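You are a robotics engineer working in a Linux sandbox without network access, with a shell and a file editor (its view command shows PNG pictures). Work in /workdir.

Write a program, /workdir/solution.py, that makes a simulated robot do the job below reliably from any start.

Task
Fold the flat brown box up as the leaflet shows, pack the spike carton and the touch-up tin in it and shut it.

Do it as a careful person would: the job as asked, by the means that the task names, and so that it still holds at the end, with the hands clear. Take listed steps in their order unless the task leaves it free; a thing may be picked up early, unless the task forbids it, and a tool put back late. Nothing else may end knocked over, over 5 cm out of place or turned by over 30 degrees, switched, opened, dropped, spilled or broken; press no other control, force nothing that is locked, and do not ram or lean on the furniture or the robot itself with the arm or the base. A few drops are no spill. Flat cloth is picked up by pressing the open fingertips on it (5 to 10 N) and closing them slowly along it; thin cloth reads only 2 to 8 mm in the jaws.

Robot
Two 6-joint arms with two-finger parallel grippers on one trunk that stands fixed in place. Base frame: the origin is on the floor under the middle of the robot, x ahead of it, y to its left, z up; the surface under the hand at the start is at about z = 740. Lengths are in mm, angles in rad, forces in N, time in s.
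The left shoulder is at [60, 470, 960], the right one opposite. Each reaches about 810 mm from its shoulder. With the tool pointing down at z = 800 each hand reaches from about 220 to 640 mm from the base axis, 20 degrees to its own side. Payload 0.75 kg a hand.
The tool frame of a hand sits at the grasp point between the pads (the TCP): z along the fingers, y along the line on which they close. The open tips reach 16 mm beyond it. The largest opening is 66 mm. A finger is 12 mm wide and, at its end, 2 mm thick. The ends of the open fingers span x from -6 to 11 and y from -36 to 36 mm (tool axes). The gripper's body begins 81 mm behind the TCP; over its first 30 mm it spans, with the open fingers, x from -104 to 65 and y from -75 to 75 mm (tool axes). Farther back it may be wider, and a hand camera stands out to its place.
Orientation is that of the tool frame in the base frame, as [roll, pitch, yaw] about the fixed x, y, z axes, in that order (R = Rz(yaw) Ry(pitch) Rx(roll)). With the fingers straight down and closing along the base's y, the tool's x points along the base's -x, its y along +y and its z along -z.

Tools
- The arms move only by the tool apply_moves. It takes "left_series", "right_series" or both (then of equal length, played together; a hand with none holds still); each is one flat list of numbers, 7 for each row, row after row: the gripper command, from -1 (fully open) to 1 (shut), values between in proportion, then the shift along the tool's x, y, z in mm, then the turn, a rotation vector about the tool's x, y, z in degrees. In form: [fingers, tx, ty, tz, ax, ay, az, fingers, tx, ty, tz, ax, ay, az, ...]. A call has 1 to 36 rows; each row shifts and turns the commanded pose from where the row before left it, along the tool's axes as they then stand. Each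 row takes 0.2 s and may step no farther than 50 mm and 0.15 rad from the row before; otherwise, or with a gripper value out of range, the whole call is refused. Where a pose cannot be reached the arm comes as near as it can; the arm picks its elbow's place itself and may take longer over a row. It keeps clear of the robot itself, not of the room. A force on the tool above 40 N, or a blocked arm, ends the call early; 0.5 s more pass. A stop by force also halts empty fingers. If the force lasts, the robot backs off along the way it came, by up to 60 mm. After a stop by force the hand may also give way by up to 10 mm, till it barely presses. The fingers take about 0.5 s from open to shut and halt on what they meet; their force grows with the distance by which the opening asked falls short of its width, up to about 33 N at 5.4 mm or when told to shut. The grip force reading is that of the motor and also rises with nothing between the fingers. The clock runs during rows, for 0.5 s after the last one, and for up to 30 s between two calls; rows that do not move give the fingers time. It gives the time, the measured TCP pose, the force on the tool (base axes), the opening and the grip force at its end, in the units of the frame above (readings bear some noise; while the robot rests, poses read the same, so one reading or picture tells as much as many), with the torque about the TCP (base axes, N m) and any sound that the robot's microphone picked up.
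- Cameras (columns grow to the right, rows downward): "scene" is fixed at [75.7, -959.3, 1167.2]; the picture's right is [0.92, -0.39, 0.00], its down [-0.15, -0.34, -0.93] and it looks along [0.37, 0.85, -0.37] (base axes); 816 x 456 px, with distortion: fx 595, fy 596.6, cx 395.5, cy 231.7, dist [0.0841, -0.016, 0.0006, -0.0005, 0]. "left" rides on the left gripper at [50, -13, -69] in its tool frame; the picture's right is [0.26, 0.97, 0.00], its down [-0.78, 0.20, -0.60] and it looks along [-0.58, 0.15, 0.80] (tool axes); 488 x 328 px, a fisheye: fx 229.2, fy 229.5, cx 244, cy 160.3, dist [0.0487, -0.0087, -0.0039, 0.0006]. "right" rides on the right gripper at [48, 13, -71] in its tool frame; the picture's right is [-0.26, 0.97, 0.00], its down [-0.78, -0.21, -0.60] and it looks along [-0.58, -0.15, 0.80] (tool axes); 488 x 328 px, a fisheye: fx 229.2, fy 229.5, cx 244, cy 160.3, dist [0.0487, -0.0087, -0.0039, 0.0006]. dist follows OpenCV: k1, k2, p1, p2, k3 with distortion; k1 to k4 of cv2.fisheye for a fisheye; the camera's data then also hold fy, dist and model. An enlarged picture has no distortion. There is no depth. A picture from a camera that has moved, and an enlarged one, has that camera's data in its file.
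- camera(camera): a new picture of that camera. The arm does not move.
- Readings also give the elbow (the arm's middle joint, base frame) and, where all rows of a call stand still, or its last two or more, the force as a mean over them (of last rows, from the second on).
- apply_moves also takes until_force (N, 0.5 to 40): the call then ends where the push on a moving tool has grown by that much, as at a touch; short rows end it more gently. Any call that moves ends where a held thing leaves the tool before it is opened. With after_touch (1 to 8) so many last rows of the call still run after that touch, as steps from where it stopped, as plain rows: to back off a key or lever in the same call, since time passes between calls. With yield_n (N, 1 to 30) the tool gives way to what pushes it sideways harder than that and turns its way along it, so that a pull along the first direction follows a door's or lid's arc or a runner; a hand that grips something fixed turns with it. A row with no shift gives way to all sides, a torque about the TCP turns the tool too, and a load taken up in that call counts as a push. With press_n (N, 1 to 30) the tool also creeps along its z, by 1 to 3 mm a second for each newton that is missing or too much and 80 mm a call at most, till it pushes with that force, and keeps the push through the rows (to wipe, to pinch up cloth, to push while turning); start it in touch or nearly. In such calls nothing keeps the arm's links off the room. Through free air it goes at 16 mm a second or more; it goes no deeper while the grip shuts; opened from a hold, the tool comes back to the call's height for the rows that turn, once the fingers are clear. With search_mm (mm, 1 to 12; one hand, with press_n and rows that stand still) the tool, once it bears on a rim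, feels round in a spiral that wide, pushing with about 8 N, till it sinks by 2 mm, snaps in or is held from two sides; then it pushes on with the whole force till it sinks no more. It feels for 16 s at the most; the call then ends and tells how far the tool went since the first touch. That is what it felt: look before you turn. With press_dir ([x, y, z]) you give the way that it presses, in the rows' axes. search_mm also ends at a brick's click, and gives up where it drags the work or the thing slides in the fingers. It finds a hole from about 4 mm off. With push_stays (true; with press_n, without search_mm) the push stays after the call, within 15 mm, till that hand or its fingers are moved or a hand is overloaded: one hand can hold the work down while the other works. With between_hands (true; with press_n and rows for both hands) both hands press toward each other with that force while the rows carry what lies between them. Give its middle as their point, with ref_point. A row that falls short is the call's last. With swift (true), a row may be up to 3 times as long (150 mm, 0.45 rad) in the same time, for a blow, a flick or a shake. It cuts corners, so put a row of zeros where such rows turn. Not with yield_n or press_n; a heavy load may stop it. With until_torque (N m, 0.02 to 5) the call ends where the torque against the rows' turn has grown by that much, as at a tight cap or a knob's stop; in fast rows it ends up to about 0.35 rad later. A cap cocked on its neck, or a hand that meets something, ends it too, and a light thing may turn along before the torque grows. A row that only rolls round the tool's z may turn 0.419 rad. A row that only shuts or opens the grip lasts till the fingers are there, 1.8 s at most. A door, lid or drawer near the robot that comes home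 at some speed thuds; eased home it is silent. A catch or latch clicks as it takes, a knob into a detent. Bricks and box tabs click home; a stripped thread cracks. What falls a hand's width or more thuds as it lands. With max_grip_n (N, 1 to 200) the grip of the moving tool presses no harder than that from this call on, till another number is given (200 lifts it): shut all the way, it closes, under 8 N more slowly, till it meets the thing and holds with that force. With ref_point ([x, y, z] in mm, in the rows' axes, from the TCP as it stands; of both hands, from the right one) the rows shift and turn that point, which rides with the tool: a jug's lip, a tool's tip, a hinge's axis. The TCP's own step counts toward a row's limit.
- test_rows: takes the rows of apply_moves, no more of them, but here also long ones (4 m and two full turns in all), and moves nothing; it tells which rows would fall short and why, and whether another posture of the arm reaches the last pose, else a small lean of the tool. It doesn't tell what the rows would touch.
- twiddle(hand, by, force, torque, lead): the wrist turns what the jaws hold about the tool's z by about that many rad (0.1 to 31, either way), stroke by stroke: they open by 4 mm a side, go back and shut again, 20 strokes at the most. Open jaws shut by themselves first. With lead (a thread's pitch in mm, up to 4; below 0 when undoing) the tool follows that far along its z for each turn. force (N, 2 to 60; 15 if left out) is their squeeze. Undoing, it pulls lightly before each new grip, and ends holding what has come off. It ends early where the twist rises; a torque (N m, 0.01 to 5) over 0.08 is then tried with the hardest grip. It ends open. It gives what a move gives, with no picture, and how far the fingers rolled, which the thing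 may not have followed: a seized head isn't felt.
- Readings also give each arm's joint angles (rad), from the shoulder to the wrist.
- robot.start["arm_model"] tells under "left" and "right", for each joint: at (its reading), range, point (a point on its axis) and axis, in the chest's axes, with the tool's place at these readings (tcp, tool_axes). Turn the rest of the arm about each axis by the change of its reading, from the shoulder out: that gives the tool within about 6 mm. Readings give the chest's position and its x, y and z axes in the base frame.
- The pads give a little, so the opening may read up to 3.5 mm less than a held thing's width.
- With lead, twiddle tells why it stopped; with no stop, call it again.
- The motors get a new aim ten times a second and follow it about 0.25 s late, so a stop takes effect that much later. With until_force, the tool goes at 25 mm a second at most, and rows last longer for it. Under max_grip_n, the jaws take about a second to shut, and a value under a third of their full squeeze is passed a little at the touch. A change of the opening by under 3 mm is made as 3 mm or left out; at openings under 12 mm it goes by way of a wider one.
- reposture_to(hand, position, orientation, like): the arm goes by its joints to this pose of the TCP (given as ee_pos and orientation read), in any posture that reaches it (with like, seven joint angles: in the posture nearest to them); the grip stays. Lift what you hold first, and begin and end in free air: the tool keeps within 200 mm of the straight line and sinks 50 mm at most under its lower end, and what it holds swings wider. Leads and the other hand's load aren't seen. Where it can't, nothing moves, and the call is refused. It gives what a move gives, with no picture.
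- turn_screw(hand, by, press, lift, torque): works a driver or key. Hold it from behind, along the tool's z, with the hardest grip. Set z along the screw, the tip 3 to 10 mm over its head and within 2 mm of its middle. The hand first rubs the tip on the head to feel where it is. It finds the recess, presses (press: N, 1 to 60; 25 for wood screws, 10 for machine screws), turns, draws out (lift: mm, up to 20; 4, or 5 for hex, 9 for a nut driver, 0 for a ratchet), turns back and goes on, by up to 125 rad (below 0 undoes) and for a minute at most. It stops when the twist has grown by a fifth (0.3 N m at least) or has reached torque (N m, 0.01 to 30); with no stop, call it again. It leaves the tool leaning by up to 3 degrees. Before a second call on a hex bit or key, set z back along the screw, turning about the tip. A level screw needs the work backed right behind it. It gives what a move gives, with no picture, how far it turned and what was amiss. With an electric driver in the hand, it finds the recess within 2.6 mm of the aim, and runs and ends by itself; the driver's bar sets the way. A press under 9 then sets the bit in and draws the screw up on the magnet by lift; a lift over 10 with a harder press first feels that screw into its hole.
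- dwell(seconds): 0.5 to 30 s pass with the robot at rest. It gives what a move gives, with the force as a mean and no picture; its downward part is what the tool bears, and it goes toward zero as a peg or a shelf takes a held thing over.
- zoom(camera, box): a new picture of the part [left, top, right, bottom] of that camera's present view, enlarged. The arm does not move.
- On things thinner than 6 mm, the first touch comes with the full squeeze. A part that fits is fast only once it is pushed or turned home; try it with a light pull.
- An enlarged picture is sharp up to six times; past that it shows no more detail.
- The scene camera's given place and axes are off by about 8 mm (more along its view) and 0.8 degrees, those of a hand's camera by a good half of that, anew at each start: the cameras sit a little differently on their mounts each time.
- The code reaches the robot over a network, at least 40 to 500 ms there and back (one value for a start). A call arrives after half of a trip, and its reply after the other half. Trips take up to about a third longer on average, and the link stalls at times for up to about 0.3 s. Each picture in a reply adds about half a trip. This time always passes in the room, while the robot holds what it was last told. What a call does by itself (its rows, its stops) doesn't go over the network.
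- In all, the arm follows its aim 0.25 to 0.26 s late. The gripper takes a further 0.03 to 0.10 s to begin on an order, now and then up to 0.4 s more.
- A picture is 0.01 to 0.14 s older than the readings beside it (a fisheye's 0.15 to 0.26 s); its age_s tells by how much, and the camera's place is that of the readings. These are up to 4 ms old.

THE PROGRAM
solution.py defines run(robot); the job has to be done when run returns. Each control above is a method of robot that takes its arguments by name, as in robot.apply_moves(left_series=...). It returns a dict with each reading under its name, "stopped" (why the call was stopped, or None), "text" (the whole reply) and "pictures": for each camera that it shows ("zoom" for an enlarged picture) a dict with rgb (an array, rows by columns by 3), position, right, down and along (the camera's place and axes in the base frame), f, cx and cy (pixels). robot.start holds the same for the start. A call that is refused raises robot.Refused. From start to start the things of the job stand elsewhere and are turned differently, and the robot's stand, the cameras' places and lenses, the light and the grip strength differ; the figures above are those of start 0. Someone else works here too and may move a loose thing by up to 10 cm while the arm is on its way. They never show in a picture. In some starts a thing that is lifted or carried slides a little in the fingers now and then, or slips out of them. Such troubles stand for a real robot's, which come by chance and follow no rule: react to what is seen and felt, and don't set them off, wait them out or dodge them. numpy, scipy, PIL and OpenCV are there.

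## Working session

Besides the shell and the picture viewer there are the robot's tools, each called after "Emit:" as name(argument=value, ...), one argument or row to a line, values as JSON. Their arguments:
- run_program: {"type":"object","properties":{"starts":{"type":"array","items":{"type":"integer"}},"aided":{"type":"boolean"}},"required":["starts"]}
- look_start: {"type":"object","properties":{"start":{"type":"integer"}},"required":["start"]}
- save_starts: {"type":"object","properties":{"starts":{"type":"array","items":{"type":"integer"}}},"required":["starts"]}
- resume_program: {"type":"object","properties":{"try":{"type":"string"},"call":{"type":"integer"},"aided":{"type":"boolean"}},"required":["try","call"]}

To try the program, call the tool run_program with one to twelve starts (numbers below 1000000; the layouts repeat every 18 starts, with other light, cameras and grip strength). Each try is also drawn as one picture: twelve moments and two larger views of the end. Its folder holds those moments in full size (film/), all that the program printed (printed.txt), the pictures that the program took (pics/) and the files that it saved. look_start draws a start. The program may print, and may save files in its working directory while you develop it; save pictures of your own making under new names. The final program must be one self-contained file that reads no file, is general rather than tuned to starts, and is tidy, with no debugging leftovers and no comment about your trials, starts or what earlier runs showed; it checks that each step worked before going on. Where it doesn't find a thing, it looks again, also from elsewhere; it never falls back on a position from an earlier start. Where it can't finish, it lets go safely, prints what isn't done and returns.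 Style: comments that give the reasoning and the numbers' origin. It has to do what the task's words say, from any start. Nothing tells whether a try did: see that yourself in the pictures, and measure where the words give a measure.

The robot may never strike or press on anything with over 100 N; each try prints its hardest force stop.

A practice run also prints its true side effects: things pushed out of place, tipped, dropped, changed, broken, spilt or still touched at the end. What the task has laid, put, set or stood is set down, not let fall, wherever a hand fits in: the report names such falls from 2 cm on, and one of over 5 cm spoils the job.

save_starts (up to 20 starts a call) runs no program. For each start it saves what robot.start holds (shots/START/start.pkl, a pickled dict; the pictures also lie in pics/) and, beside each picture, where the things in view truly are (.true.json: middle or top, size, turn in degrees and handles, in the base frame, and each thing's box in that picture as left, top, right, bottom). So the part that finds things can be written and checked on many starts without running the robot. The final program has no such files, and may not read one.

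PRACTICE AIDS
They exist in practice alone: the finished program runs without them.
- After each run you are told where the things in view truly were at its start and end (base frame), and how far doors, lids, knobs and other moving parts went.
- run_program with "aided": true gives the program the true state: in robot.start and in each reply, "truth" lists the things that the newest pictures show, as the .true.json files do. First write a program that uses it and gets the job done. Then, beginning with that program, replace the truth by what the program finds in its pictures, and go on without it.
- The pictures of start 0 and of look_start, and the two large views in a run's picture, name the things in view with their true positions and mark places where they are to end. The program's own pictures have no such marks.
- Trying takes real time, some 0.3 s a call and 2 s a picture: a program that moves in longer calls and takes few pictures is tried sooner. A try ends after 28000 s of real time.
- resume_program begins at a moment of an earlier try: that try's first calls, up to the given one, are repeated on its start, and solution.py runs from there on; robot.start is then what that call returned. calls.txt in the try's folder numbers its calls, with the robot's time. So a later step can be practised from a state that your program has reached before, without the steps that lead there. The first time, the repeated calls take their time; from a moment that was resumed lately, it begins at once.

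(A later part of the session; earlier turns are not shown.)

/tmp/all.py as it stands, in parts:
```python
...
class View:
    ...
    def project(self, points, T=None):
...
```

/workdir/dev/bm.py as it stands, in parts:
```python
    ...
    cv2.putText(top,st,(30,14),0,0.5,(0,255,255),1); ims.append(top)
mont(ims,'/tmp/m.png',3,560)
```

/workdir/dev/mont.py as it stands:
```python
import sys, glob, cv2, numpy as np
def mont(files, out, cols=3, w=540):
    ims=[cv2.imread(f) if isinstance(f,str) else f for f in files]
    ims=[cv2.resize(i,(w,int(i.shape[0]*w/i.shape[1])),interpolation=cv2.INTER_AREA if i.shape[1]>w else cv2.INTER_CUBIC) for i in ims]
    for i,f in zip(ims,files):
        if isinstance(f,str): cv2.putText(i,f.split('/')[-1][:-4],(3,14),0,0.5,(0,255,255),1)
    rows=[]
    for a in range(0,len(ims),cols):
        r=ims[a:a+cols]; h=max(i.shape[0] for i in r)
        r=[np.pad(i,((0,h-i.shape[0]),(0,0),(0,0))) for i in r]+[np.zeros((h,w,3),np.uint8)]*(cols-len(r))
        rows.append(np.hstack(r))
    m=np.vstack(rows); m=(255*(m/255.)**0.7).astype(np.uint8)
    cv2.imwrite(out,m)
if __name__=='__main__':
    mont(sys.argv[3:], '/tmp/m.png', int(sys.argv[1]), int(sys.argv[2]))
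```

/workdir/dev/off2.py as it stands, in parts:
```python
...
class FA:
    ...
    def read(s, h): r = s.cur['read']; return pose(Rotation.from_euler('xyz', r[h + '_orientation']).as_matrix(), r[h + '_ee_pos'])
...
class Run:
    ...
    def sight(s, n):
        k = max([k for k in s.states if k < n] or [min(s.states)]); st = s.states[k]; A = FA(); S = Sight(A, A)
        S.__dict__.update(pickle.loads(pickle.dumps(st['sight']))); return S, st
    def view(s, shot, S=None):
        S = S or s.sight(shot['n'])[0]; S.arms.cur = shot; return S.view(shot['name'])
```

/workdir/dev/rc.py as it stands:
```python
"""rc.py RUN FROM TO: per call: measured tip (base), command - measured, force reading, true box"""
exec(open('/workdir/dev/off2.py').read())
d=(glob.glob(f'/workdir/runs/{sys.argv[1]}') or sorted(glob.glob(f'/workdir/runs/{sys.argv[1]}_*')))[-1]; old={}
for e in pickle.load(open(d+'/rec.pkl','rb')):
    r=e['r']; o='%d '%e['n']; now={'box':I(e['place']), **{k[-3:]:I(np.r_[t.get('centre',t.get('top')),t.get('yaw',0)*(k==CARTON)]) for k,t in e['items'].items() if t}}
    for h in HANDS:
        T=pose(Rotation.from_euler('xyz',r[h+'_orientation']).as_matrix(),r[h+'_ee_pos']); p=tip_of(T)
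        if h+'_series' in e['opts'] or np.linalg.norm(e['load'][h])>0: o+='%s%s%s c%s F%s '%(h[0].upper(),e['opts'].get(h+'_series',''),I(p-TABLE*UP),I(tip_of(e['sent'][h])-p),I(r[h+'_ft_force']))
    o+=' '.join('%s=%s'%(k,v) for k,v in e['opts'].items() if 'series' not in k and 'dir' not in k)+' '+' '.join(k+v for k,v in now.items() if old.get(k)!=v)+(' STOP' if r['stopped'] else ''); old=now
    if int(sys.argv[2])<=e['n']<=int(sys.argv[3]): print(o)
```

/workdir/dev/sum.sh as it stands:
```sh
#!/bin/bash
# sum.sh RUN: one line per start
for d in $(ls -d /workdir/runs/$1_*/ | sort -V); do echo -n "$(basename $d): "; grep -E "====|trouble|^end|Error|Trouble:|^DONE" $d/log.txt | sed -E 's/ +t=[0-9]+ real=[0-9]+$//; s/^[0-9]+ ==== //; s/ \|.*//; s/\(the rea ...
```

Emit:
run_program(
  starts=[0,8,10,17],
  aided=true,
)

```text
start 0: the program ran to its end; ended at 135 s after 75 calls; force stops 0; side effects: none; picture: runs/081_start0/film.png
truly, at the start (base frame, mm): flat brown box middle [348.0, -198.0, 742.0], turned -157.0 degrees; spike carton middle [417.0, 92.0, 750.0], turned 35.0 degrees; flat brown box inside top [349.0, -199.0, 743.0], turned -157.0 degrees; touch-up tin middle [304.0, 113.0, 750.0], turned -9.0 degrees; flat brown box back wall middle [391.0, -298.0, 742.0], turned to -0.1 degrees (shut 90.0, open 0.0); flat brown box right side middle [244.0, -242.0, 742.0], turned to -0.0 degrees (shut 90.0, open 0.0); flat brown box right back ear middle [287.0, -341.0, 742.0], turned to -0.0 degrees (shut 90.0, open 0.0); flat brown box left side middle [453.0, -154.0, 742.0], turned to -0.0 degrees (shut 90.0, open 0.0); flat brown box inner wall middle [283.0, -44.0, 742.0], turned to 0.0 degrees (shut 90.0, open 0.0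); flat brown box front wall middle [306.0, -98.0, 742.0], turned to 0.0 degrees (shut 90.0, open 0.0); flat brown box left back ear middle [495.0, -253.0, 742.0], turned to -0.0 degrees (shut 90.0, open 0.0); flat brown box left front ear middle [410.0, -55.0, 742.0], turned to -0.0 degrees (shut 90.0, open 0.0); flat brown box wall top middle [294.0, -71.0, 742.0], turned to -0.0 degrees (shut 90.0, open 0.0); flat brown box right front ear middle [202.0, -143.0, 742.0], turned to -0.0 degrees (shut 90.0, open 0.0); flat brown box lid middle [431.0, -392.0, 741.0], turned to 0.1 degrees (shut 90.0, open 0.0); flat brown box right lid wing middle [338.0, -435.0, 741.0], turned to -0.0 degrees (shut 90.0, open 0.0)
truly, at the end (base frame, mm): flat brown box middle [409.0, -66.0, 741.0], turned -165.0 degrees; spike carton middle [578.0, 189.0, 750.0], turned 1.0 degrees; flat brown box inside top [410.0, -68.0, 743.0], turned -165.0 degrees; touch-up tin middle [599.0, 99.0, 750.0], turned -38.0 degrees; flat brown box right side middle [327.0, -88.0, 768.0], turned to 93.5 degrees (shut 90.0, open 0.0); flat brown box front wall middle [381.0, 39.0, 742.0], turned to 0.0 degrees (shut 90.0, open 0.0); flat brown box right front ear middle [283.0, 4.0, 769.0], turned to -40.7 degrees (shut 90.0, open 0.0); flat brown box right back ear middle [334.0, -190.0, 769.0], turned to -40.6 degrees (shut 90.0, open 0.0); flat brown box left side middle [518.0, -37.0, 742.0], turned to 0.1 degrees (shut 90.0, open 0.0); flat brown box wall top middle [374.0, 68.0, 742.0], turned to 0.6 degrees (shut 90.0, open 0.0); flat brown box left front ear middle [491.0, 67.0, 742.0], turned to 0.2 degrees (shut 90.0, open 0.0); flat brown box back wall middle [437.0, -171.0, 741.0],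 turned to -0.0 degrees (shut 90.0, open 0.0); flat brown box inner wall middle [366.0, 96.0, 742.0], turned to 0.0 degrees (shut 90.0, open 0.0); flat brown box left back ear middle [546.0, -141.0, 742.0], turned to 0.1 degrees (shut 90.0, open 0.0); flat brown box right lid wing middle [365.0, -300.0, 742.0], turned to 0.2 degrees (shut 90.0, open 0.0); flat brown box lid middle [463.0, -270.0, 741.0], turned to 0.0 degrees (shut 90.0, open 0.0)
truly, parts that move: flat brown box back wall turns from 90 (shut) to 0 (open) degrees: -0.1 at the start, -0.1 to 0.1 on the way, -0 at the end; flat brown box right side turns from 90 (shut) to 0 (open) degrees: -0 at the start, -0 to 160.8 on the way, 93.5 at the end; flat brown box right back ear turns from 90 (shut) to 0 (open) degrees: -0 at the start, -77.4 to 0.1 on the way, -40.6 at the end; flat brown box left side turns from 90 (shut) to 0 (open) degrees: -0 at the start, -0 to 0.1 on the way, 0.1 at the end; flat brown box inner wall turns from 90 (shut) to 0 (open) degrees: 0 at the start, 0 to 0 on the way, 0 at the end; flat brown box front wall turns from 90 (shut) to 0 (open) degrees: 0 at the start, -0.1 to 0 on the way, 0 at the end; flat brown box left back ear turns from 90 (shut) to 0 (open) degrees: -0 at the start, -0 to 0.1 on the way, 0.1 at the end; flat brown box left front ear turns from 90 (shut) to 0 (open) degrees: -0 at the start, -0 to 0.2 on the way, 0.2 at the end

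start 8: the program ran to its end; ended at 150 s after 82 calls; force stops 1, the hardest at 40 N; side effects: none; picture: runs/081_start8/film.png
truly, at the start (base frame, mm): flat brown box middle [413.0, -267.0, 742.0], turned 44.0 degrees; spike carton middle [475.0, 124.0, 750.0], turned 147.0 degrees; flat brown box inside top [412.0, -266.0, 743.0], turned 44.0 degrees; touch-up tin middle [355.0, 104.0, 750.0], turned -42.0 degrees; flat brown box right lid wing middle [337.0, -42.0, 741.0], turned to -0.0 degrees (shut 90.0, open 0.0); flat brown box back wall middle [338.0, -190.0, 742.0], turned to -0.1 degrees (shut 90.0, open 0.0); flat brown box left side middle [332.0, -346.0, 742.0], turned to -0.0 degrees (shut 90.0, open 0.0); flat brown box right back ear middle [419.0, -111.0, 742.0], turned to -0.0 degrees (shut 90.0, open 0.0); flat brown box lid middle [266.0, -116.0, 741.0], turned to 0.1 degrees (shut 90.0, open 0.0); flat brown box left back ear middle [257.0, -269.0, 742.0], turned to -0.0 degrees (shut 90.0, open 0.0); flat brown box lid flap middle [197.0, -46.0, 741.0], turned to -0.0 degrees (shut 90.0, open 0.0); flat brown box front wall middle [489.0, -345.0, 742.0], turned to 0.0 degrees (shut 90.0, open 0.0); flat brown box right side middle [494.0, -188.0, 742.0], turned to -0.0 degrees (shut 90.0, open 0.0); flat brown box left front ear middle [408.0, -423.0, 742.0], turned to -0.0 degrees (shut 90.0, open 0.0); flat brown box wall top middle [510.0, -366.0, 742.0], turned to -0.0 degrees (shut 90.0, open 0.0); flat brown box right front ear middle [569.0, -265.0, 742.0], turned to -0.0 degrees (shut 90.0, open 0.0)
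truly, at the end (base frame, mm): flat brown box middle [433.0, -162.0, 741.0], turned 41.0 degrees; spike carton middle [592.0, 129.0, 750.0], turned 91.0 degrees; flat brown box inside top [432.0, -161.0, 743.0], turned 41.0 degrees; touch-up tin middle [218.0, -344.0, 750.0], turned 48.0 degrees; flat brown box back wall middle [361.0, -81.0, 742.0], turned to 0.0 degrees (shut 90.0, open 0.0); flat brown box left side middle [368.0, -219.0, 768.0], turned to 90.2 degrees (shut 90.0, open 0.0); flat brown box left back ear middle [288.0, -153.0, 768.0], turned to -32.3 degrees (shut 90.0, open 0.0); flat brown box right back ear middle [447.0, -7.0, 742.0], turned to 0.4 degrees (shut 90.0, open 0.0); flat brown box right side middle [518.0, -87.0, 742.0], turned to 0.2 degrees (shut 90.0, open 0.0); flat brown box left front ear middle [425.0, -307.0, 768.0], turned to -32.3 degrees (shut 90.0, open 0.0); flat brown box lid middle [293.0, -4.0, 742.0], turned to -0.0 degrees (shut 90.0, open 0.0); flat brown box front wall middle [505.0, -243.0, 742.0], turned to 0.1 degrees (shut 90.0, open 0.0); flat brown box right lid wing middle [368.0, 66.0, 742.0], turned to 0.1 degrees (shut 90.0, open 0.0); flat brown box left lid wing middle [214.0, -69.0, 742.0], turned to 0.3 degrees (shut 90.0, open 0.0); flat brown box right front ear middle [589.0, -168.0, 742.0], turned to 0.3 degrees (shut 90.0, open 0.0); flat brown box wall top middle [525.0, -266.0, 742.0], turned to -0.0 degrees (shut 90.0, open 0.0)
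truly, parts that move: flat brown box right lid wing turns from 90 (shut) to 0 (open) degrees: -0 at the start, -0 to 0.1 on the way, 0.1 at the end; flat brown box back wall turns from 90 (shut) to 0 (open) degrees: -0.1 at the start, -0.1 to 0.5 on the way, 0 at the end; flat brown box left side turns from 90 (shut) to 0 (open) degrees: -0 at the start, -0 to 158.2 on the way, 90.2 at the end; flat brown box right back ear turns from 90 (shut) to 0 (open) degrees: -0 at the start, -0 to 0.4 on the way, 0.4 at the end; flat brown box lid turns from 90 (shut) to 0 (open) degrees: 0.1 at the start, -0.5 to 0.1 on the way, -0 at the end; flat brown box left back ear turns from 90 (shut) to 0 (open) degrees: -0 at the start, -68.8 to 0.2 on the way, -32.3 at the end; flat brown box lid flap turns from 90 (shut) to 0 (open) degrees: -0 at the start, -0 to 0.2 on the way, 0.2 at the end; flat brown box front wall turns from 90 (shut) to 0 (open) degrees: 0 at the start, 0 to 0.9 on the way, 0.1 at the end

start 10: the program ran to its end; ended at 172 s after 85 calls; force stops 1, the hardest at 43 N; side effects: none; picture: runs/081_start10/film.png
truly, at the start (base frame, mm): flat brown box middle [515.0, -237.0, 742.0], turned 2.0 degrees; spike carton middle [329.0, 101.0, 750.0], turned 56.0 degrees; flat brown box inside top [515.0, -236.0, 743.0], turned 2.0 degrees; touch-up tin middle [479.0, 228.0, 750.0], turned 146.0 degrees; flat brown box left lid wing middle [403.0, -27.0, 741.0], turned to -0.0 degrees (shut 90.0, open 0.0); flat brown box lid flap middle [502.0, 72.0, 741.0], turned to -0.0 degrees (shut 90.0, open 0.0); flat brown box left side middle [402.0, -242.0, 742.0], turned to -0.0 degrees (shut 90.0, open 0.0); flat brown box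 lid middle [506.0, -26.0, 741.0], turned to 0.1 degrees (shut 90.0, open 0.0); flat brown box left back ear middle [397.0, -135.0, 742.0], turned to -0.0 degrees (shut 90.0, open 0.0); flat brown box left front ear middle [406.0, -350.0, 742.0], turned to -0.0 degrees (shut 90.0, open 0.0); flat brown box back wall middle [510.0, -129.0, 742.0], turned to -0.1 degrees (shut 90.0, open 0.0); flat brown box front wall middle [519.0, -346.0, 742.0], turned to 0.0 degrees (shut 90.0, open 0.0); flat brown box wall top middle [520.0, -375.0, 742.0], turned to -0.0 degrees (shut 90.0, open 0.0); flat brown box right lid wing middle [608.0, -19.0, 741.0], turned to -0.0 degrees (shut 90.0, open 0.0); flat brown box inner wall middle [522.0, -405.0, 742.0], turned to 0.0 degrees (shut 90.0, open 0.0); flat brown box right side middle [628.0, -233.0, 742.0], turned to -0.0 degrees (shut 90.0, open 0.0)
truly, at the end (base frame, mm): flat brown box middle [437.0, -91.0, 741.0], turned 16.0 degrees; spike carton middle [597.0, 229.0, 750.0], turned 89.0 degrees; flat brown box inside top [436.0, -90.0, 743.0], turned 16.0 degrees; touch-up tin middle [627.0, 121.0, 750.0], turned 176.0 degrees; flat brown box left side middle [355.0, -114.0, 768.0], turned to 94.1 degrees (shut 90.0, open 0.0); flat brown box back wall middle [408.0, 13.0, 742.0], turned to 0.2 degrees (shut 90.0, open 0.0); flat brown box left back ear middle [310.0, -23.0, 769.0], turned to -42.0 degrees (shut 90.0, open 0.0); flat brown box right back ear middle [517.0, 43.0, 742.0], turned to 0.2 degrees (shut 90.0, open 0.0); flat brown box right side middle [546.0, -61.0, 742.0], turned to 0.1 degrees (shut 90.0, open 0.0); flat brown box left front ear middle [363.0, -216.0, 769.0], turned to -42.0 degrees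 (shut 90.0, open 0.0); flat brown box lid middle [380.0, 112.0, 742.0], turned to -0.2 degrees (shut 90.0, open 0.0); flat brown box front wall middle [466.0, -196.0, 742.0], turned to 0.3 degrees (shut 90.0, open 0.0); flat brown box right lid wing middle [478.0, 143.0, 742.0], turned to 0.2 degrees (shut 90.0, open 0.0); flat brown box left lid wing middle [280.0, 88.0, 742.0], turned to 0.2 degrees (shut 90.0, open 0.0); flat brown box right front ear middle [575.0, -164.0, 742.0], turned to 0.4 degrees (shut 90.0, open 0.0); flat brown box wall top middle [474.0, -224.0, 742.0], turned to 0.0 degrees (shut 90.0, open 0.0)
truly, parts that move: flat brown box left lid wing turns from 90 (shut) to 0 (open) degrees: -0 at the start, -0 to 0.2 on the way, 0.2 at the end; flat brown box lid flap turns from 90 (shut) to 0 (open) degrees: -0 at the start, -0 to 0.3 on the way, 0.3 at the end; flat brown box left side turns from 90 (shut) to 0 (open) degrees: -0 at the start, -0 to 161 on the way, 94.1 at the end; flat brown box lid turns from 90 (shut) to 0 (open) degrees: 0.1 at the start, -0.4 to 0.1 on the way, -0.2 at the end; flat brown box left back ear turns from 90 (shut) to 0 (open) degrees: -0 at the start, -78.1 to 0.1 on the way, -42 at the end; flat brown box left front ear turns from 90 (shut) to 0 (open) degrees: -0 at the start, -78.2 to -0 on the way, -42 at the end; flat brown box back wall turns from 90 (shut) to 0 (open) degrees: -0.1 at the start, -0.1 to 0.4 on the way, 0.2 at the end; flat brown box front wall turns from 90 (shut) to 0 (open) degrees: 0 at the start, 0 to 0.7 on the way, 0.3 at the end

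start 17: the program ran to its end; ended at 251 s after 120 calls; force stops 1, the hardest at 40 N; side effects: none; picture: runs/081_start17/film.png
truly, at the start (base frame, mm): flat brown box middle [482.0, -186.0, 742.0], turned 169.0 degrees; spike carton middle [564.0, 74.0, 750.0], turned 19.0 degrees; flat brown box inside top [482.0, -188.0, 743.0], turned 169.0 degrees; touch-up tin middle [375.0, 83.0, 750.0], turned 42.0 degrees; flat brown box right back ear middle [350.0, -270.0, 742.0], turned to -0.0 degrees (shut 90.0, open 0.0); flat brown box right side middle [371.0, -164.0, 742.0], turned to -0.0 degrees (shut 90.0, open 0.0); flat brown box back wall middle [461.0, -292.0, 742.0], turned to -0.1 degrees (shut 90.0, open 0.0); flat brown box right lid wing middle [341.0, -377.0, 741.0], turned to -0.0 degrees (shut 90.0, open 0.0); flat brown box right front ear middle [391.0, -59.0, 742.0], turned to -0.0 degrees (shut 90.0, open 0.0); flat brown box lid middle [442.0, -393.0, 741.0], turned to 0.1 degrees (shut 90.0, open 0.0); flat brown box front wall middle [502.0, -80.0, 742.0], turned to 0.0 degrees (shut 90.0, open 0.0); flat brown box inner wall middle [514.0, -21.0, 742.0], turned to 0.0 degrees (shut 90.0, open 0.0); flat brown box wall top middle [508.0, -50.0, 742.0], turned to -0.0 degrees (shut 90.0, open 0.0); flat brown box left back ear middle [572.0, -313.0, 742.0], turned to -0.0 degrees (shut 90.0, open 0.0); flat brown box left side middle [593.0, -207.0, 742.0], turned to -0.0 degrees (shut 90.0, open 0.0); flat brown box left lid wing middle [542.0, -416.0, 741.0], turned to -0.0 degrees (shut 90.0, open 0.0)
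truly, at the end (base frame, mm): flat brown box middle [498.0, -57.0, 741.0], turned 164.0 degrees; spike carton middle [573.0, 140.0, 752.0], turned 1.0 degrees; flat brown box inside top [497.0, -58.0, 743.0], turned 164.0 degrees; touch-up tin middle [234.0, 130.0, 750.0], turned 40.0 degrees; flat brown box right side middle [416.0, -34.0, 768.0], turned to 93.3 degrees (shut 90.0, open 0.0); flat brown box right front ear middle [425.0, 68.0, 769.0], turned to -40.1 degrees (shut 90.0, open 0.0); flat brown box front wall middle [527.0, 48.0, 742.0], turned to 0.1 degrees (shut 90.0, open 0.0); flat brown box left side middle [607.0, -87.0, 742.0], turned to 0.2 degrees (shut 90.0, open 0.0); flat brown box wall top middle [535.0, 76.0, 742.0], turned to -0.1 degrees (shut 90.0, open 0.0); flat brown box back wall middle [469.0, -161.0, 741.0], turned to 0.0 degrees (shut 90.0, open 0.0); flat brown box left front ear middle [635.0, 16.0, 742.0], turned to 0.2 degrees (shut 90.0, open 0.0); flat brown box right back ear middle [371.0, -126.0, 769.0], turned to -40.1 degrees (shut 90.0, open 0.0); flat brown box inner wall middle [543.0, 105.0, 742.0], turned to -0.1 degrees (shut 90.0, open 0.0); flat brown box left back ear middle [578.0, -191.0, 742.0], turned to 0.0 degrees (shut 90.0, open 0.0); flat brown box lid middle [441.0, -260.0, 741.0], turned to -0.0 degrees (shut 90.0, open 0.0); leaflet middle [788.0, -74.0, 873.0], turned -99.0 degrees
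truly, parts that move: flat brown box right back ear turns from 90 (shut) to 0 (open) degrees: -0 at the start, -76.5 to -0 on the way, -40.1 at the end; flat brown box right side turns from 90 (shut) to 0 (open) degrees: -0 at the start, -0 to 160.5 on the way, 93.3 at the end; flat brown box back wall turns from 90 (shut) to 0 (open) degrees: -0.1 at the start, -0.1 to 0.1 on the way, 0 at the end; flat brown box right lid wing turns from 90 (shut) to 0 (open) degrees: -0 at the start, -0 to 0.2 on the way, 0.2 at the end; flat brown box right front ear turns from 90 (shut) to 0 (open) degrees: -0 at the start, -76.5 to 0.2 on the way, -40.1 at the end; flat brown box lid turns from 90 (shut) to 0 (open) degrees: 0.1 at the start, -0.1 to 0.1 on the way, -0 at the end; flat brown box front wall turns from 90 (shut) to 0 (open) degrees: 0 at the start, 0 to 0.1 on the way, 0.1 at the end; flat brown box inner wall turns from 90 (shut) to 0 (open) degrees: 0 at the start, -0.1 to 0 on the way, -0.1 at the end
```

```bash
cd /workdir; dev/sum.sh 081; echo; python3 dev/rc.py 081_start0 33 60; echo; python3 dev/rc.py 081_start8 30 48; echo;  python3 dev/rc.py 081_start10 12 18
```

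```text
081_start0: near;end n=75;
081_start8: near;43 trouble (left hand):  40 N ;near;end n=82;
081_start10: near;46 trouble (left hand):  43 N ;near;end n=85;
081_start17: near;59 trouble (right hand):  40 N ;near;end n=120;

33 L11(302,-93,62) c(-2,-2,3) F(4,-8,-2) R11(415,-356,62) c(4,-2,-1) F(-4,-1,1)  
35 L3(302,-93,13) c(-5,1,-11) F(0,-2,2) R3(414,-356,12) c(-2,-3,-4) F(1,0,3)  
36 L6(290,-98,1) c(-2,4,-2) F(-4,10,6) R6(414,-358,4) c(-3,-1,2) F(0,0,3) press_n=3 box(350,-201,-157)
37 L7(290,-98,1) c(-21,-5,-19) F(2,6,13) R7(414,-358,3) c(-7,-2,-11) F(2,1,6) press_n=8 
38 L3(288,-94,1) c(-6,20,-23) F(5,-8,15) R3(417,-351,3) c(-9,16,-11) F(-6,-10,14) press_n=8 box(350,-196,-156)
39 L4(286,-88,1) c(5,34,-22) F(4,-11,17) R4(419,-330,3) c(-6,13,-11) F(-7,-9,12) press_n=8 box(350,-189,-155)
40 L5(285,-80,1) c(16,45,-21) F(2,-11,20) R5(424,-313,3) c(-7,14,-11) F(-7,-9,13) press_n=8 box(352,-179,-153)
41 L6(287,-68,1) c(23,52,-20) F(0,-14,22) R6(429,-294,4) c(-8,13,-12) F(-4,-8,9) press_n=8 box(356,-166,-153)
42 L7(293,-53,2) c(28,56,-20) F(-2,-13,20) R7(435,-278,4) c(-10,14,-13) F(-4,-7,9) press_n=8 box(362,-150,-152)
43 L7(301,-36,2) c(29,59,-19) F(-3,-12,22) R7(441,-261,4) c(-12,15,-13) F(-4,-8,10) press_n=8 box(369,-134,-153)
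44 L8(313,-17,2) c(28,58,-18) F(-3,-11,20) R8(447,-243,4) c(-13,16,-14) F(-5,-8,10) press_n=8 box(378,-116,-154)
45 L8(329,7,2) c(21,53,-18) F(-8,-4,19) R8(450,-223,4) c(-12,14,-15) F(-3,-8,8) press_n=8 box(390,-95,-157)
46 L14(354,34,2) c(11,44,-47) F(-9,-7,19) R14(450,-208,4) c(-11,8,-14) F(-2,-4,9) press_n=8 box(402,-74,-163)
47 L7(368,32,30) c(-13,-1,-13) F(2,-3,-4) R7(447,-210,12) c(2,1,5) F(4,3,-4)  box(407,-68,-166)
48 L3(367,34,61) c(-14,0,-14) F(3,-2,-4) R3(449,-210,46) c(4,5,6) F(0,0,-4)  
49 L3(358,34,80) c(-3,-1,6) F(2,-3,-4) R3(451,-207,80) c(2,1,8) F(0,-1,-5)  
52 L14(409,-52,64) c(-4,-1,-8) F(-4,5,2) R14(296,-101,64) c(-4,0,3) F(3,6,-3)  
54 L2(408,-53,24) c(-4,0,-8) F(-5,6,2) R2(296,-100,27) c(-7,-3,-10) F(1,1,2)  
55 L7(404,-51,5) c(-2,1,6) F(-2,3,3) press_n=3 
56 L12(403,-49,1) c(-14,19,-48) F(-5,7,30) press_n=24 box(406,-66,-166)
57 L(403,-49,1) c(-14,20,-51) F(-3,5,30) R13(290,-102,7) c(-2,-4,7) F(-2,-2,12) press_n=4 box(406,-67,-166)
58 L(403,-49,1) c(-15,19,-51) F(-2,4,30) R11(306,-105,7) c(12,-3,-7) F(-11,-9,8) press_n=3 box(407,-67,-166)
59 L5(404,-49,1) c(-57,-2,-54) F(6,8,28) R5(307,-105,7) c(39,-7,3) F(-23,-14,4)  
60 L(406,-48,1) c(-59,-3,-54) F(6,7,29) R25(341,-97,58) c(18,-8,-3) F(-7,-2,8)  box(410,-66,-165)

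30 R2(213,-343,5) c(-1,-1,-3) F(-1,-1,2) max_grip_n=200 tin(218,-344,750,0)
31 R8(215,-341,89) c(4,1,0) F(0,0,-5)  
33 L14(248,-97,62) c(2,-3,-8) F(-3,5,2) R14(431,-289,63) c(3,1,-3) F(-4,-2,2)  
35 L3(248,-97,13) c(1,-3,-8) F(-2,6,3) R3(430,-290,14) c(-2,-2,-5) F(1,1,2)  
36 L6(245,-105,4) c(-4,4,-2) F(-4,8,5) R6(427,-291,4) c(-1,-1,2) F(-2,-1,3) press_n=3 box(414,-269,45)
37 L7(244,-107,3) c(-20,0,-15) F(-1,11,12) R7(428,-291,3) c(-5,-3,-12) F(-1,-1,6) press_n=8 
38 L5(241,-101,4) c(-1,33,-20) F(3,-11,17) R5(424,-270,3) c(-8,10,-12) F(-3,-7,8) press_n=8 box(415,-260,46)
39 L7(240,-88,5) c(12,55,-18) F(3,-17,24) R7(424,-245,3) c(-9,10,-12) F(-4,-8,8) press_n=8 box(416,-244,46)
40 L8(242,-69,6) c(24,70,-18) F(1,-21,29) R8(424,-218,3) c(-10,10,-13) F(-3,-7,8) press_n=8 box(419,-225,46)
41 L10(250,-40,6) c(30,76,-16) F(-1,-20,30) R10(423,-191,3) c(-11,9,-13) F(-4,-8,10) press_n=8 box(422,-202,45)
42 L10(264,-6,7) c(30,75,-16) F(-6,-13,29) R10(425,-164,3) c(-15,8,-14) F(-2,-7,10) press_n=8 box(427,-178,41)
43 L10(270,9,10) c(39,94,-18) F(-2,2,2) R10(425,-152,3) c(-17,24,-15) F(1,1,3) press_n=8 box(429,-167,39) STOP
44 L5(270,11,29) c(-1,0,11) F(3,-5,-5)  
45 L3(270,11,57) c(-1,0,11) F(4,-5,-4)  
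46 R5(424,-152,27) c(3,2,9) F(4,4,-3)  
47 R4(423,-153,63) c(5,4,12) F(1,0,-3)  
48 L11(365,339,185) c(-1,3,5) F(6,-3,-1) R11(370,-325,190) c(1,-2,4) F(6,3,-2)  

13 L4(325,93,33) c(-1,2,-6) F(0,-2,3)  
14 L4(327,95,5) c(-2,1,-7) F(-4,5,6)  
15 L3(329,92,6) c(-5,3,-7) F(-5,5,3) max_grip_n=20 ton(331,99,750,56)
16 L21(604,222,18) c(-5,5,-3) F(1,0,1)  ton(602,227,763,89)
17 L2(602,223,10) c(-1,3,-4) F(4,-2,0)  ton(600,228,755,89)
18 L6(599,225,5) c(1,3,-1) F(6,-2,7) press_n=2 ton(597,229,750,89)
```

```bash
cd /workdir; cut -c1-200 runs/081_start17/log.txt; python3 dev/rc.py 081_start17 50 59; cat dev/dry2.py
```

```text
begin (485,-194,169) {'ton': '(567,61,18)', 'tin': '(377,73,0)'} | box(482,-186,169) ton(564,74,750,19,0) tin(375,83,750,0,0)

10 ==== near side  t=12 real=18
10 park spike carton -4.8 | 
10 carry spike carton -0.0 L(186,-272,172)(0,1,-1) w66 f(-6,4,-1) (605,135,0) | 
12 item spike carton (561,60,18) | 
15 grip L(-30,-264,7)(0,2,-1) w50 f(-1,1,4) | ton(566,70,750,19,0)
18 down L(-59,-347,9)(1,0,0) w50 f(9,-3,6) | ton(608,146,750,1,0)
21 item spike carton (615,132,-2) | 
21 park touch-up tin -13.3 | 
21 carry touch-up tin 20.9 L(-62,-343,89)(-2,3,0) w60 f(-1,1,-4) (240,125,30) | 
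23 item touch-up tin (379,75,0) | 
26 grip L(156,-243,4)(0,1,-1) w52 f(1,0,3) | 
29 down L(302,-268,5)(0,-1,0) w52 f(-1,1,2) | tin(236,132,752,0,0)
32 item touch-up tin (240,126,0) | 
32 slide -2 (415,-50,-166) {'right': 170} | 
34 look r 1.00/77 err(3,-8,0) d(1,0,0) | 
51 look rs 0.98/88,1.00/235 err(4,-8,0) d(-11,9,-4) | box(493,-51,165)d(15,-135,-4) ton(610,152,750,-5,0)
51 plan m=8 left along(86,-36) side12 flip1 | 
53 look l 1.00/70 err(3,-7,0) d(2,-1,0) | 
56 hold R(-13,-30,4)(0,6,0) w0 f(5,5,30) | box(492,-53,165)d(0,2,0)
57 level -1.8 | 
58 edge L(108,-38,6)(2,-5,0) w66 f(14,-4,6) | 
59 trouble stopped in row 5 (right hand): the force on the tool passed its limit at 40 N (the readings are from after the stop); the commanded pose is now the measured one | box(495,-53,165)d(-3,-1,0)
74 item spike carton (611,141,-6) | 
74 item touch-up tin (241,123,0) | 

74 ==== near side  t=136 real=139
74 park spike carton -20.1 | 
74 carry spike carton 20.1 L(191,-136,168)(1,0,-1) w64 f(-6,3,-1) (575,135,0) | 
76 item spike carton (614,142,-6) | 
79 grip L(-67,-225,8)(-2,1,0) w49 f(-1,1,1) | ton(611,148,750,-5,0)
82 down L(-28,-209,11)(0,1,0) w49 f(6,-3,4) | ton(570,142,754,0,1)
85 item spike carton (573,134,2) | ton(570,142,752,0,4)
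85 park touch-up tin -11.5 | 
85 carry touch-up tin 13.5 R(57,296,193)(2,3,3) w66 f(-3,-2,0) (240,125,120) | 
87 item touch-up tin (245,129,0) | 
90 grip R(294,-124,7)(-1,-3,2) w52 f(1,0,4) | tin(240,134,750,0,0)
93 down R(299,-116,7)(0,0,0) w52 f(1,5,4) | tin(233,128,751,0,0)
96 item touch-up tin (242,126,0) | 
96 plan m=8 left along(86,-36) side12 flip1 | 
98 look l 0.90/69 err(2,-6,0) d(1,0,0) | 
101 hold R(-11,-29,5)(3,7,0) w0 f(8,7,29) | box(494,-56,165)d(0,3,0)
102 level -0.6 | 
103 edge L(108,-39,7)(1,-6,0) w66 f(13,-6,7) | 
104 push L(104,-40,7)(0,-7,0) w66 f(27,-7,2) | box(497,-56,164)d(-3,-1,-1) ton(573,140,752,1,3)
105 lifted L(77,-39,55)(-10,-6,11) w66 f(8,4,3) | S+=61
108 set L(120,-31,14)(3,3,1) w66 f(5,-4,2) | S+=28
110 over L(49,-37,34)(1,0,1) w25 f(-1,3,3) | S+=132
111 pressed L(46,-37,30)(0,0,0) w24 f(7,0,13) | S+=140 fe+=-11 be+=-11
112 pressed L(40,-37,21)(-1,-1,1) w24 f(12,-3,18) | S+=160 fe+=-76 be+=-76
120 look ls 0.89/91,0.95/282 err(2,-7,1) d(-4,2,-1) | S+=93 fe+=-40 be+=-40
120 STOP far side
end n=120 t=250 real=256
52 L15(391,13,61) c(-1,-2,-2) F(-4,6,1) R15(517,-27,64) c(2,2,-3) F(-8,-5,2)  
54 L3(388,13,18) c(-5,1,-5) F(1,-2,2) R3(517,-27,24) c(1,2,-4) F(-7,-4,3)  
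55 R7(516,-27,7) c(0,-1,7) F(-8,-6,6) press_n=3 
56 R12(515,-29,6) c(-15,-20,-56) F(-6,-3,30) press_n=24 box(492,-53,165)
57 L13(384,17,4) c(-3,1,4) F(-1,2,4) R(515,-29,6) c(-16,-20,-57) F(-7,-5,32) press_n=4 
58 L11(399,15,4) c(19,11,-10) F(-12,8,6) R(515,-29,6) c(-16,-20,-57) F(-3,-2,30) press_n=3 
59 L6(402,15,4) c(52,23,4) F(1,-1,3) R6(517,-29,7) c(-53,8,-61) F(2,1,2)  box(495,-53,165) STOP
"""Dry run of the whole job with a perfect robot: planner margins and python errors. dry2.py START [v]"""
import sys, glob, pickle, time, json, traceback
for f_ in sorted(glob.glob('/workdir/src/[a-z]_*.py')): pass
exec(compile(''.join(open(f).read() for f in sorted(glob.glob('/workdir/src/[a-z]_*.py'))), '/tmp/all.py', 'exec'))
open('/tmp/all.py','w').write(''.join(open(f).read() for f in sorted(glob.glob('/workdir/src/[a-z]_*.py'))))
def I(v): return '(' + ','.join('%d' % round(float(k)) for k in v) + ')'
class Fake:
    def __init__(s, st): s.start = st; s.r = dict(st); s.n = 0; s.rows = 0
    def apply_moves(s, **k):
        s.n += 1; s.rows += len(k.get('left_series') or k['right_series']) // 7
        r = dict(s.r, text='', stopped=None)
        for h in HANDS:
            T = s.J.arms.goal[h]; r[h + '_ee_pos'] = T[:3, 3]; r[h + '_orientation'] = Rotation.from_matrix(T[:3, :3]).as_euler('xyz')
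            r[h + '_gripper_width'] = s.J.held if s.J.held and s.J.arms.opening[h] == 0 else s.J.arms.opening[h]
        s.r = r; return r
class Dry(Job):
    held = 0; out = []; worst = 99
    def look(s, *a, **k): pass
    def see_item(s, name, hand, within): s.held = ITEM_WIDTH[name] - 1; return 0
    def note(s, what, *w):
        if what == 'plan' and V and w[1]: s.out.append(str([k if isinstance(k, str) else (I(k.origin), k.side) if isinstance(k, Across) else I(tip_of(k)) + I(100 * k[:3, 2]) if isinstance(k, np.ndarray) and k.shape == (4, 4) else '' for k in w[1]]))
        if what == 'step':
            if s.worst < 3: s.out.append('EASE%.0f' % s.worst)
            s.worst = 99; s.out.append('\n  ' + w[0] + ':' if V else '| ' + w[0] + ':')
        elif what == 'travel' and w[0] < 5: s.out.append('TRAVEL%.0f' % w[0])
        elif what == 'plan': s.out.append('%.0f' % w[0])
        elif what == 'slide': s.out.append('slide%.0f%s' % (w[0], '' if len(w[2]) == 2 else '(1)'))
        elif what == 'park': s.out.append('park %s %.0f' % (w[0][-3:], w[1]))
        elif what == 'carry': s.out.append('carry%.0f%s%s' % (w[1], w[2][0], I(w[3])))
        elif what == 'trouble': s.out.append('TROUBLE %s' % w[0]); raise SystemExit(' '.join(s.out))
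    def fold(s, name, *a, **k):
        Job.fold(s, name, *a, **k); s.angles[name] = 62 if name == 'flap' else 93 if 'side' in name else 100
        if 'side' in name: s.angles.update({e + name[-1]: -45 for e in ('front ear', 'back ear')})
    def ear(s, name): Job.ear(s, name); s.angles[name] = 80
    def prise(s): Job.prise(s); s.angles.update(front=22)
    def front(s): Job.front(s); s.angles.update(front=90, top=80, inner=100)
    def lock(s): Job.lock(s); s.arms.heard += 'click'; s.angles.update(top=95, inner=85)
    def tip_tray(s): Job.tip_tray(s); s.angles.update(top=80, inner=100)
V = len(sys.argv) > 2
for i in map(int, sys.argv[1].split(',')):
    st = pickle.load(open(f'/workdir/shots/{i}/start.pkl', 'rb')); T = {}
    for f in glob.glob(f'/workdir/shots/{i}/pics/*.true.json'): T.update({t['name']: t for t in json.load(open(f))['things']})
    R = Fake(st); J = R.J = Dry(R); J.out = []; t = time.time()
    send = J.arms.send
    def spy(commands, pressing, options, send=send, J=J):
        for row in commands:
            for h, (P, _) in row.items(): J.worst = min(J.worst, ease(h, P))
        send(commands, pressing, options)
    J.arms.send = spy
    b = T['flat brown box']; J.sight.suppose(on_table(*b['centre'][:2], b['yaw']))
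    J.items = {n: on_table(*T[n]['centre'][:2], T[n]['yaw']) for n in (CARTON, TIN)}
    x, y = np.meshgrid(BENCH_X, BENCH_Y, indexing='ij'); end = {13: 180, 17: 190, 8: 190}.get(i, 330)
    end = max(end, max(P[1, 3] for P in J.items.values()) + 45)
    free = (x > 215) & (x < 660) & (y < end) & ((y > -390) | (x < 480)) & (y > -520)
    J.bench = np.float32(5 * distance_transform_edt(np.pad(free, 1))[1:-1, 1:-1])
    try: J.work()
    except SystemExit: pass
    except Exception: traceback.print_exc()
    print(i, ' '.join(J.out), '\n   calls', R.n, 'rows', R.rows, 'cpu %.0f' % (time.time() - t), flush=True)
```

```bash
cd /workdir; for s in 4 16; do echo start $s; cut -c1-200 runs/080_start$s/log.txt | awk '/==== front wall/{p=1}p' | grep -E "====|look|plan|trouble|HEARD|slide|open|pinch|lifted" | head -60; done; cut -c1-200 runs/080_start8/log.txt | awk '/==== lid up/{p=1}p' | head -12
```

```text
start 4
172 ==== front wall  t=330 real=449
172 plan m=14 right along(0,-82) side-10 flip-1 | 
175 look r 1.00/96 err(-7,5,0) d(0,0,0) | 
204 pinch R(-3,-80,10)(-5,3,-2) w8 f(7,11,-7) | WT=70 IW=110 box(379,-16,1)d(0,-2,0)
207 drag R(-2,-81,7)(-4,3,0) w9 f(-2,2,19) | WT=80 IW=100 HEARD click, click
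209 open R(5,-87,6)(3,-3,-1) w39 f(3,3,1) | 
215 look rs 1.00/49,1.00/149 err(-7,6,0) d(1,-1,0) | 
215 ==== back wall  t=399 real=531
215 slide 34.0 (398,-120,0) {'right': 20, 'left': 230} | 
217 look r 0.99/114 err(-7,6,0) d(0,0,0) | 
227 look rs 1.00/114,1.00/221 err(-6,6,0) d(2,14,1) | box(406,-112,1)d(25,-96,0)
227 slide 34.7 (398,-120,0) {'right': 20, 'left': 230} | 
229 look r 1.00/121 err(-6,6,0) d(0,0,0) | 
239 look rs 1.00/118,1.00/203 err(-7,6,0) d(-1,-1,0) | box(404,-127,0)d(-2,-15,-1)
239 plan m=23 right | 
241 look r 1.00/94 err(-7,6,0) d(0,0,0) | 
263 look rs 1.00/148,1.00/160 err(-6,6,0) d(2,0,0) | L=0 T=37
263 ==== wing-  t=480 real=629
263 plan m=8 left along(-82,207) side12 flip-1 | 
265 look l 0.97/125 err(-5,6,0) d(1,-1,0) | 
272 lifted L(-41,221,58)(37,20,17) w66 f(-2,2,0) | W-=38 box(407,-128,0)d(3,0,0)
287 look ls 1.00/125,0.96/170 err(-5,5,0) d(2,-2,1) | W-=99
287 ==== wing+  t=533 real=695
287 plan m=9 left along(82,247) side-24 flip-1 | 
290 look l 1.00/68 err(-6,4,0) d(0,-1,0) | 
297 lifted L(44,220,46)(-34,-26,4) w66 f(2,0,0) | W+=22
312 look ls 1.00/48,0.94/218 err(-6,5,0) d(1,1,0) | W+=99
312 ==== flap  t=590 real=754
312 plan m=23 left along(-36,288) side12 flip1 | 
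315 look l 1.00/117 err(-6,5,0) d(0,0,0) | 
322 lifted L(-45,263,55)(-7,-20,15) w66 f(2,3,2) | LF=80
335 look ls 1.00/111,0.97/187 err(-6,4,0) d(0,0,0) | LF=63
335 ==== lid up  t=640 real=811
337 look r 0.99/197 err(-6,4,0) d(0,0,0) | 
348 look rs 0.89/185,0.86/258 err(-6,4,0) d(2,-2,-1) | box(408,-22,-1)d(-2,106,-1)
348 ==== tabs again  t=660 real=836
348 plan m=33 right | 
350 look r 0.45/83 err(-6,5,0) d(0,0,0) | 
350 trouble the box is not where it was | 
365 ==== tabs again  t=680 real=860
365 plan m=33 right | 
368 look r 0.41/75 err(-6,5,0) d(0,0,0) | 
368 trouble the box is not where it was | 
start 16
196 ==== front wall  t=443 real=552
196 plan m=14 right along(0,-82) side-10 flip-1 | 
199 look r 0.63/68 err(-3,4,0) d(0,-1,0) | 
229 pinch R(0,-81,10)(-2,3,-2) w8 f(4,5,-7) | WT=71 IW=110 box(380,-10,2)d(0,-2,0)
232 drag R(1,-81,8)(-1,2,0) w9 f(-3,0,21) | WT=80 IW=100 HEARD click, click
234 open R(5,-85,9)(3,-1,0) w40 f(-3,-2,0) | 
240 look rs 1.00/33,0.96/176 err(-2,6,-1) d(0,-2,-1) | 
240 ==== back wall  t=530 real=654
240 slide 34.0 (398,-120,0) {'right': 20, 'left': 230} | 
242 look r 0.53/103 err(-3,5,-1) d(0,0,0) | 
252 look rs 0.71/123,0.96/267 err(-3,5,-1) d(0,9,0) | box(400,-116,1)d(16,-107,-1)
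252 slide 34.7 (398,-120,0) {'right': 20, 'left': 230} | 
254 look r 0.82/116 err(-3,5,-1) d(0,0,0) | 
264 look rs 0.79/123,1.00/242 err(-3,4,0) d(-1,0,0) | box(400,-124,0)d(0,-8,-1)
264 plan m=23 right | 
266 look r 0.94/64 err(-3,4,0) d(0,0,0) | 
288 look rs 1.00/90,0.98/200 err(-3,4,0) d(0,0,0) | T=38
288 ==== wing-  t=630 real=771
288 plan m=8 left along(-82,207) side12 flip-1 | 
290 look l 0.99/129 err(-2,4,0) d(0,0,0) | 
297 lifted L(-53,209,57)(26,9,16) w66 f(-4,-1,2) | W-=89
312 look ls 1.00/126,0.90/191 err(-2,3,0) d(2,-2,0) | W-=100
312 ==== wing+  t=692 real=844
312 plan m=7 left along(82,247) side-12 flip-1 | 
315 look l 0.95/65 err(-2,3,0) d(-1,0,0) | 
322 lifted L(77,245,47)(-1,1,6) w66 f(12,2,2) | W+=56
337 look ls 0.93/90,1.00/209 err(-2,4,0) d(0,0,0) | W+=100
337 ==== flap  t=756 real=911
337 plan m=23 left along(-36,288) side12 flip1 | 
340 look l 1.00/121 err(-2,3,0) d(0,0,0) | 
347 lifted L(-54,252,58)(-15,-31,18) w66 f(-4,3,0) | LF=39
360 look ls 1.00/124,1.00/134 err(-3,3,-1) d(0,0,0) | LF=64
360 ==== lid up  t=814 real=970
362 look r 0.98/188 err(-2,3,0) d(1,0,0) | 
373 look rs 0.77/160,1.00/148 err(-2,4,-1) d(5,-1,-1) | box(408,-20,0)d(5,104,0)
373 ==== tabs again  t=839 real=998
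373 plan m=34 right | 
375 look r 0.34/68 err(-2,4,-1) d(0,1,0) | 
375 trouble the box is not where it was | 
390 ==== tabs again  t=867 real=1029
390 plan m=34 right | 
393 look r 0.39/64 err(-2,5,0) d(0,-1,0) | 
393 trouble the box is not where it was | 
404 ==== lid up  t=787 real=959
406 look r 0.98/223 err(1,-4,-1) d(0,0,0) | 
409 grip R(-85,7,92)(0,0,0) w2 f(4,8,0) | box(402,-116,1)d(2,1,-1)
410 . R(-85,-9,78)(0,-1,2) w2 f(4,7,0) | BW=11 T=23
411 . R(-85,-22,57)(0,-1,1) w2 f(3,6,1) | BW=23 T=11 box(404,-117,1)d(2,-1,1)
412 . R(-85,-30,36)(0,0,1) w2 f(4,5,0) | BW=32 T=1 box(403,-116,1)d(-1,1,0)
417 look rs 0.92/171,0.78/245 err(1,-4,-1) d(3,-2,-1) | be+=83 box(402,-13,0)d(1,103,-1)

417 ==== tabs again  t=806 real=981
417 plan m=33 right | 
419 look r 0.36/81 err(1,-4,-1) d(0,0,0) | 
419 trouble the box is not where it was | 
```

```bash
cd /workdir; cat > dev/vw.py <<'E'
"""vw.py RUN n,n,... [layer]: pictures of these calls"""
exec(open('/workdir/dev/off2.py').read())
R=Run(sys.argv[1]); want=list(map(int,sys.argv[2].split(','))); ims=[]
for s in R.shots:
    if s['n'] in want:
        im=np.ascontiguousarray(s['picture']['rgb'][...,::-1])
        if s['name']=='scene':
            S,st=R.sight(s['n']); v=R.view(s,S); u,w=v.project(np.array([*s['place'][:2],760])).astype(int)
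            u=np.clip(u-150,0,816-300); w=np.clip(w-110,0,456-200); im=np.ascontiguousarray(im[w:w+200,u:u+300])
        im=cv2.resize(im,(560,376),interpolation=cv2.INTER_CUBIC); cv2.putText(im,'%d %s'%(s['n'],s['name']),(3,14),0,0.5,(0,255,255),1); ims.append(im)
mont(ims,'/tmp/m.png',int(sys.argv[3]) if len(sys.argv)>3 else 3,560 if len(sys.argv)<4 else 1680//int(sys.argv[3]))
E
python3 dev/vw.py 080_start16 199,240,242,288,312,360,373,375 4
```

```text
(no output)
```

View /tmp/m.png

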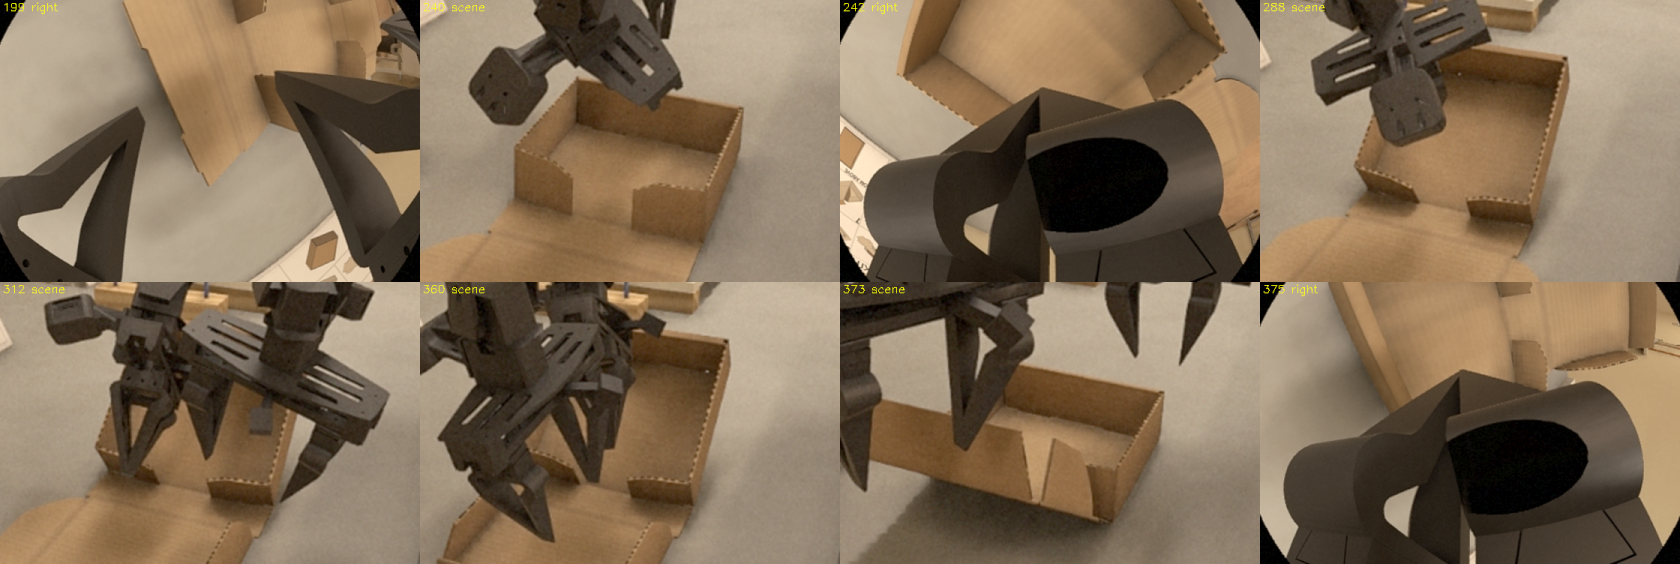

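```bash
cd /workdir; python3 dev/vw.py 080_start16 381,382,383,384,385,386,387,388,389,390 4
```

```text
(no output)
```

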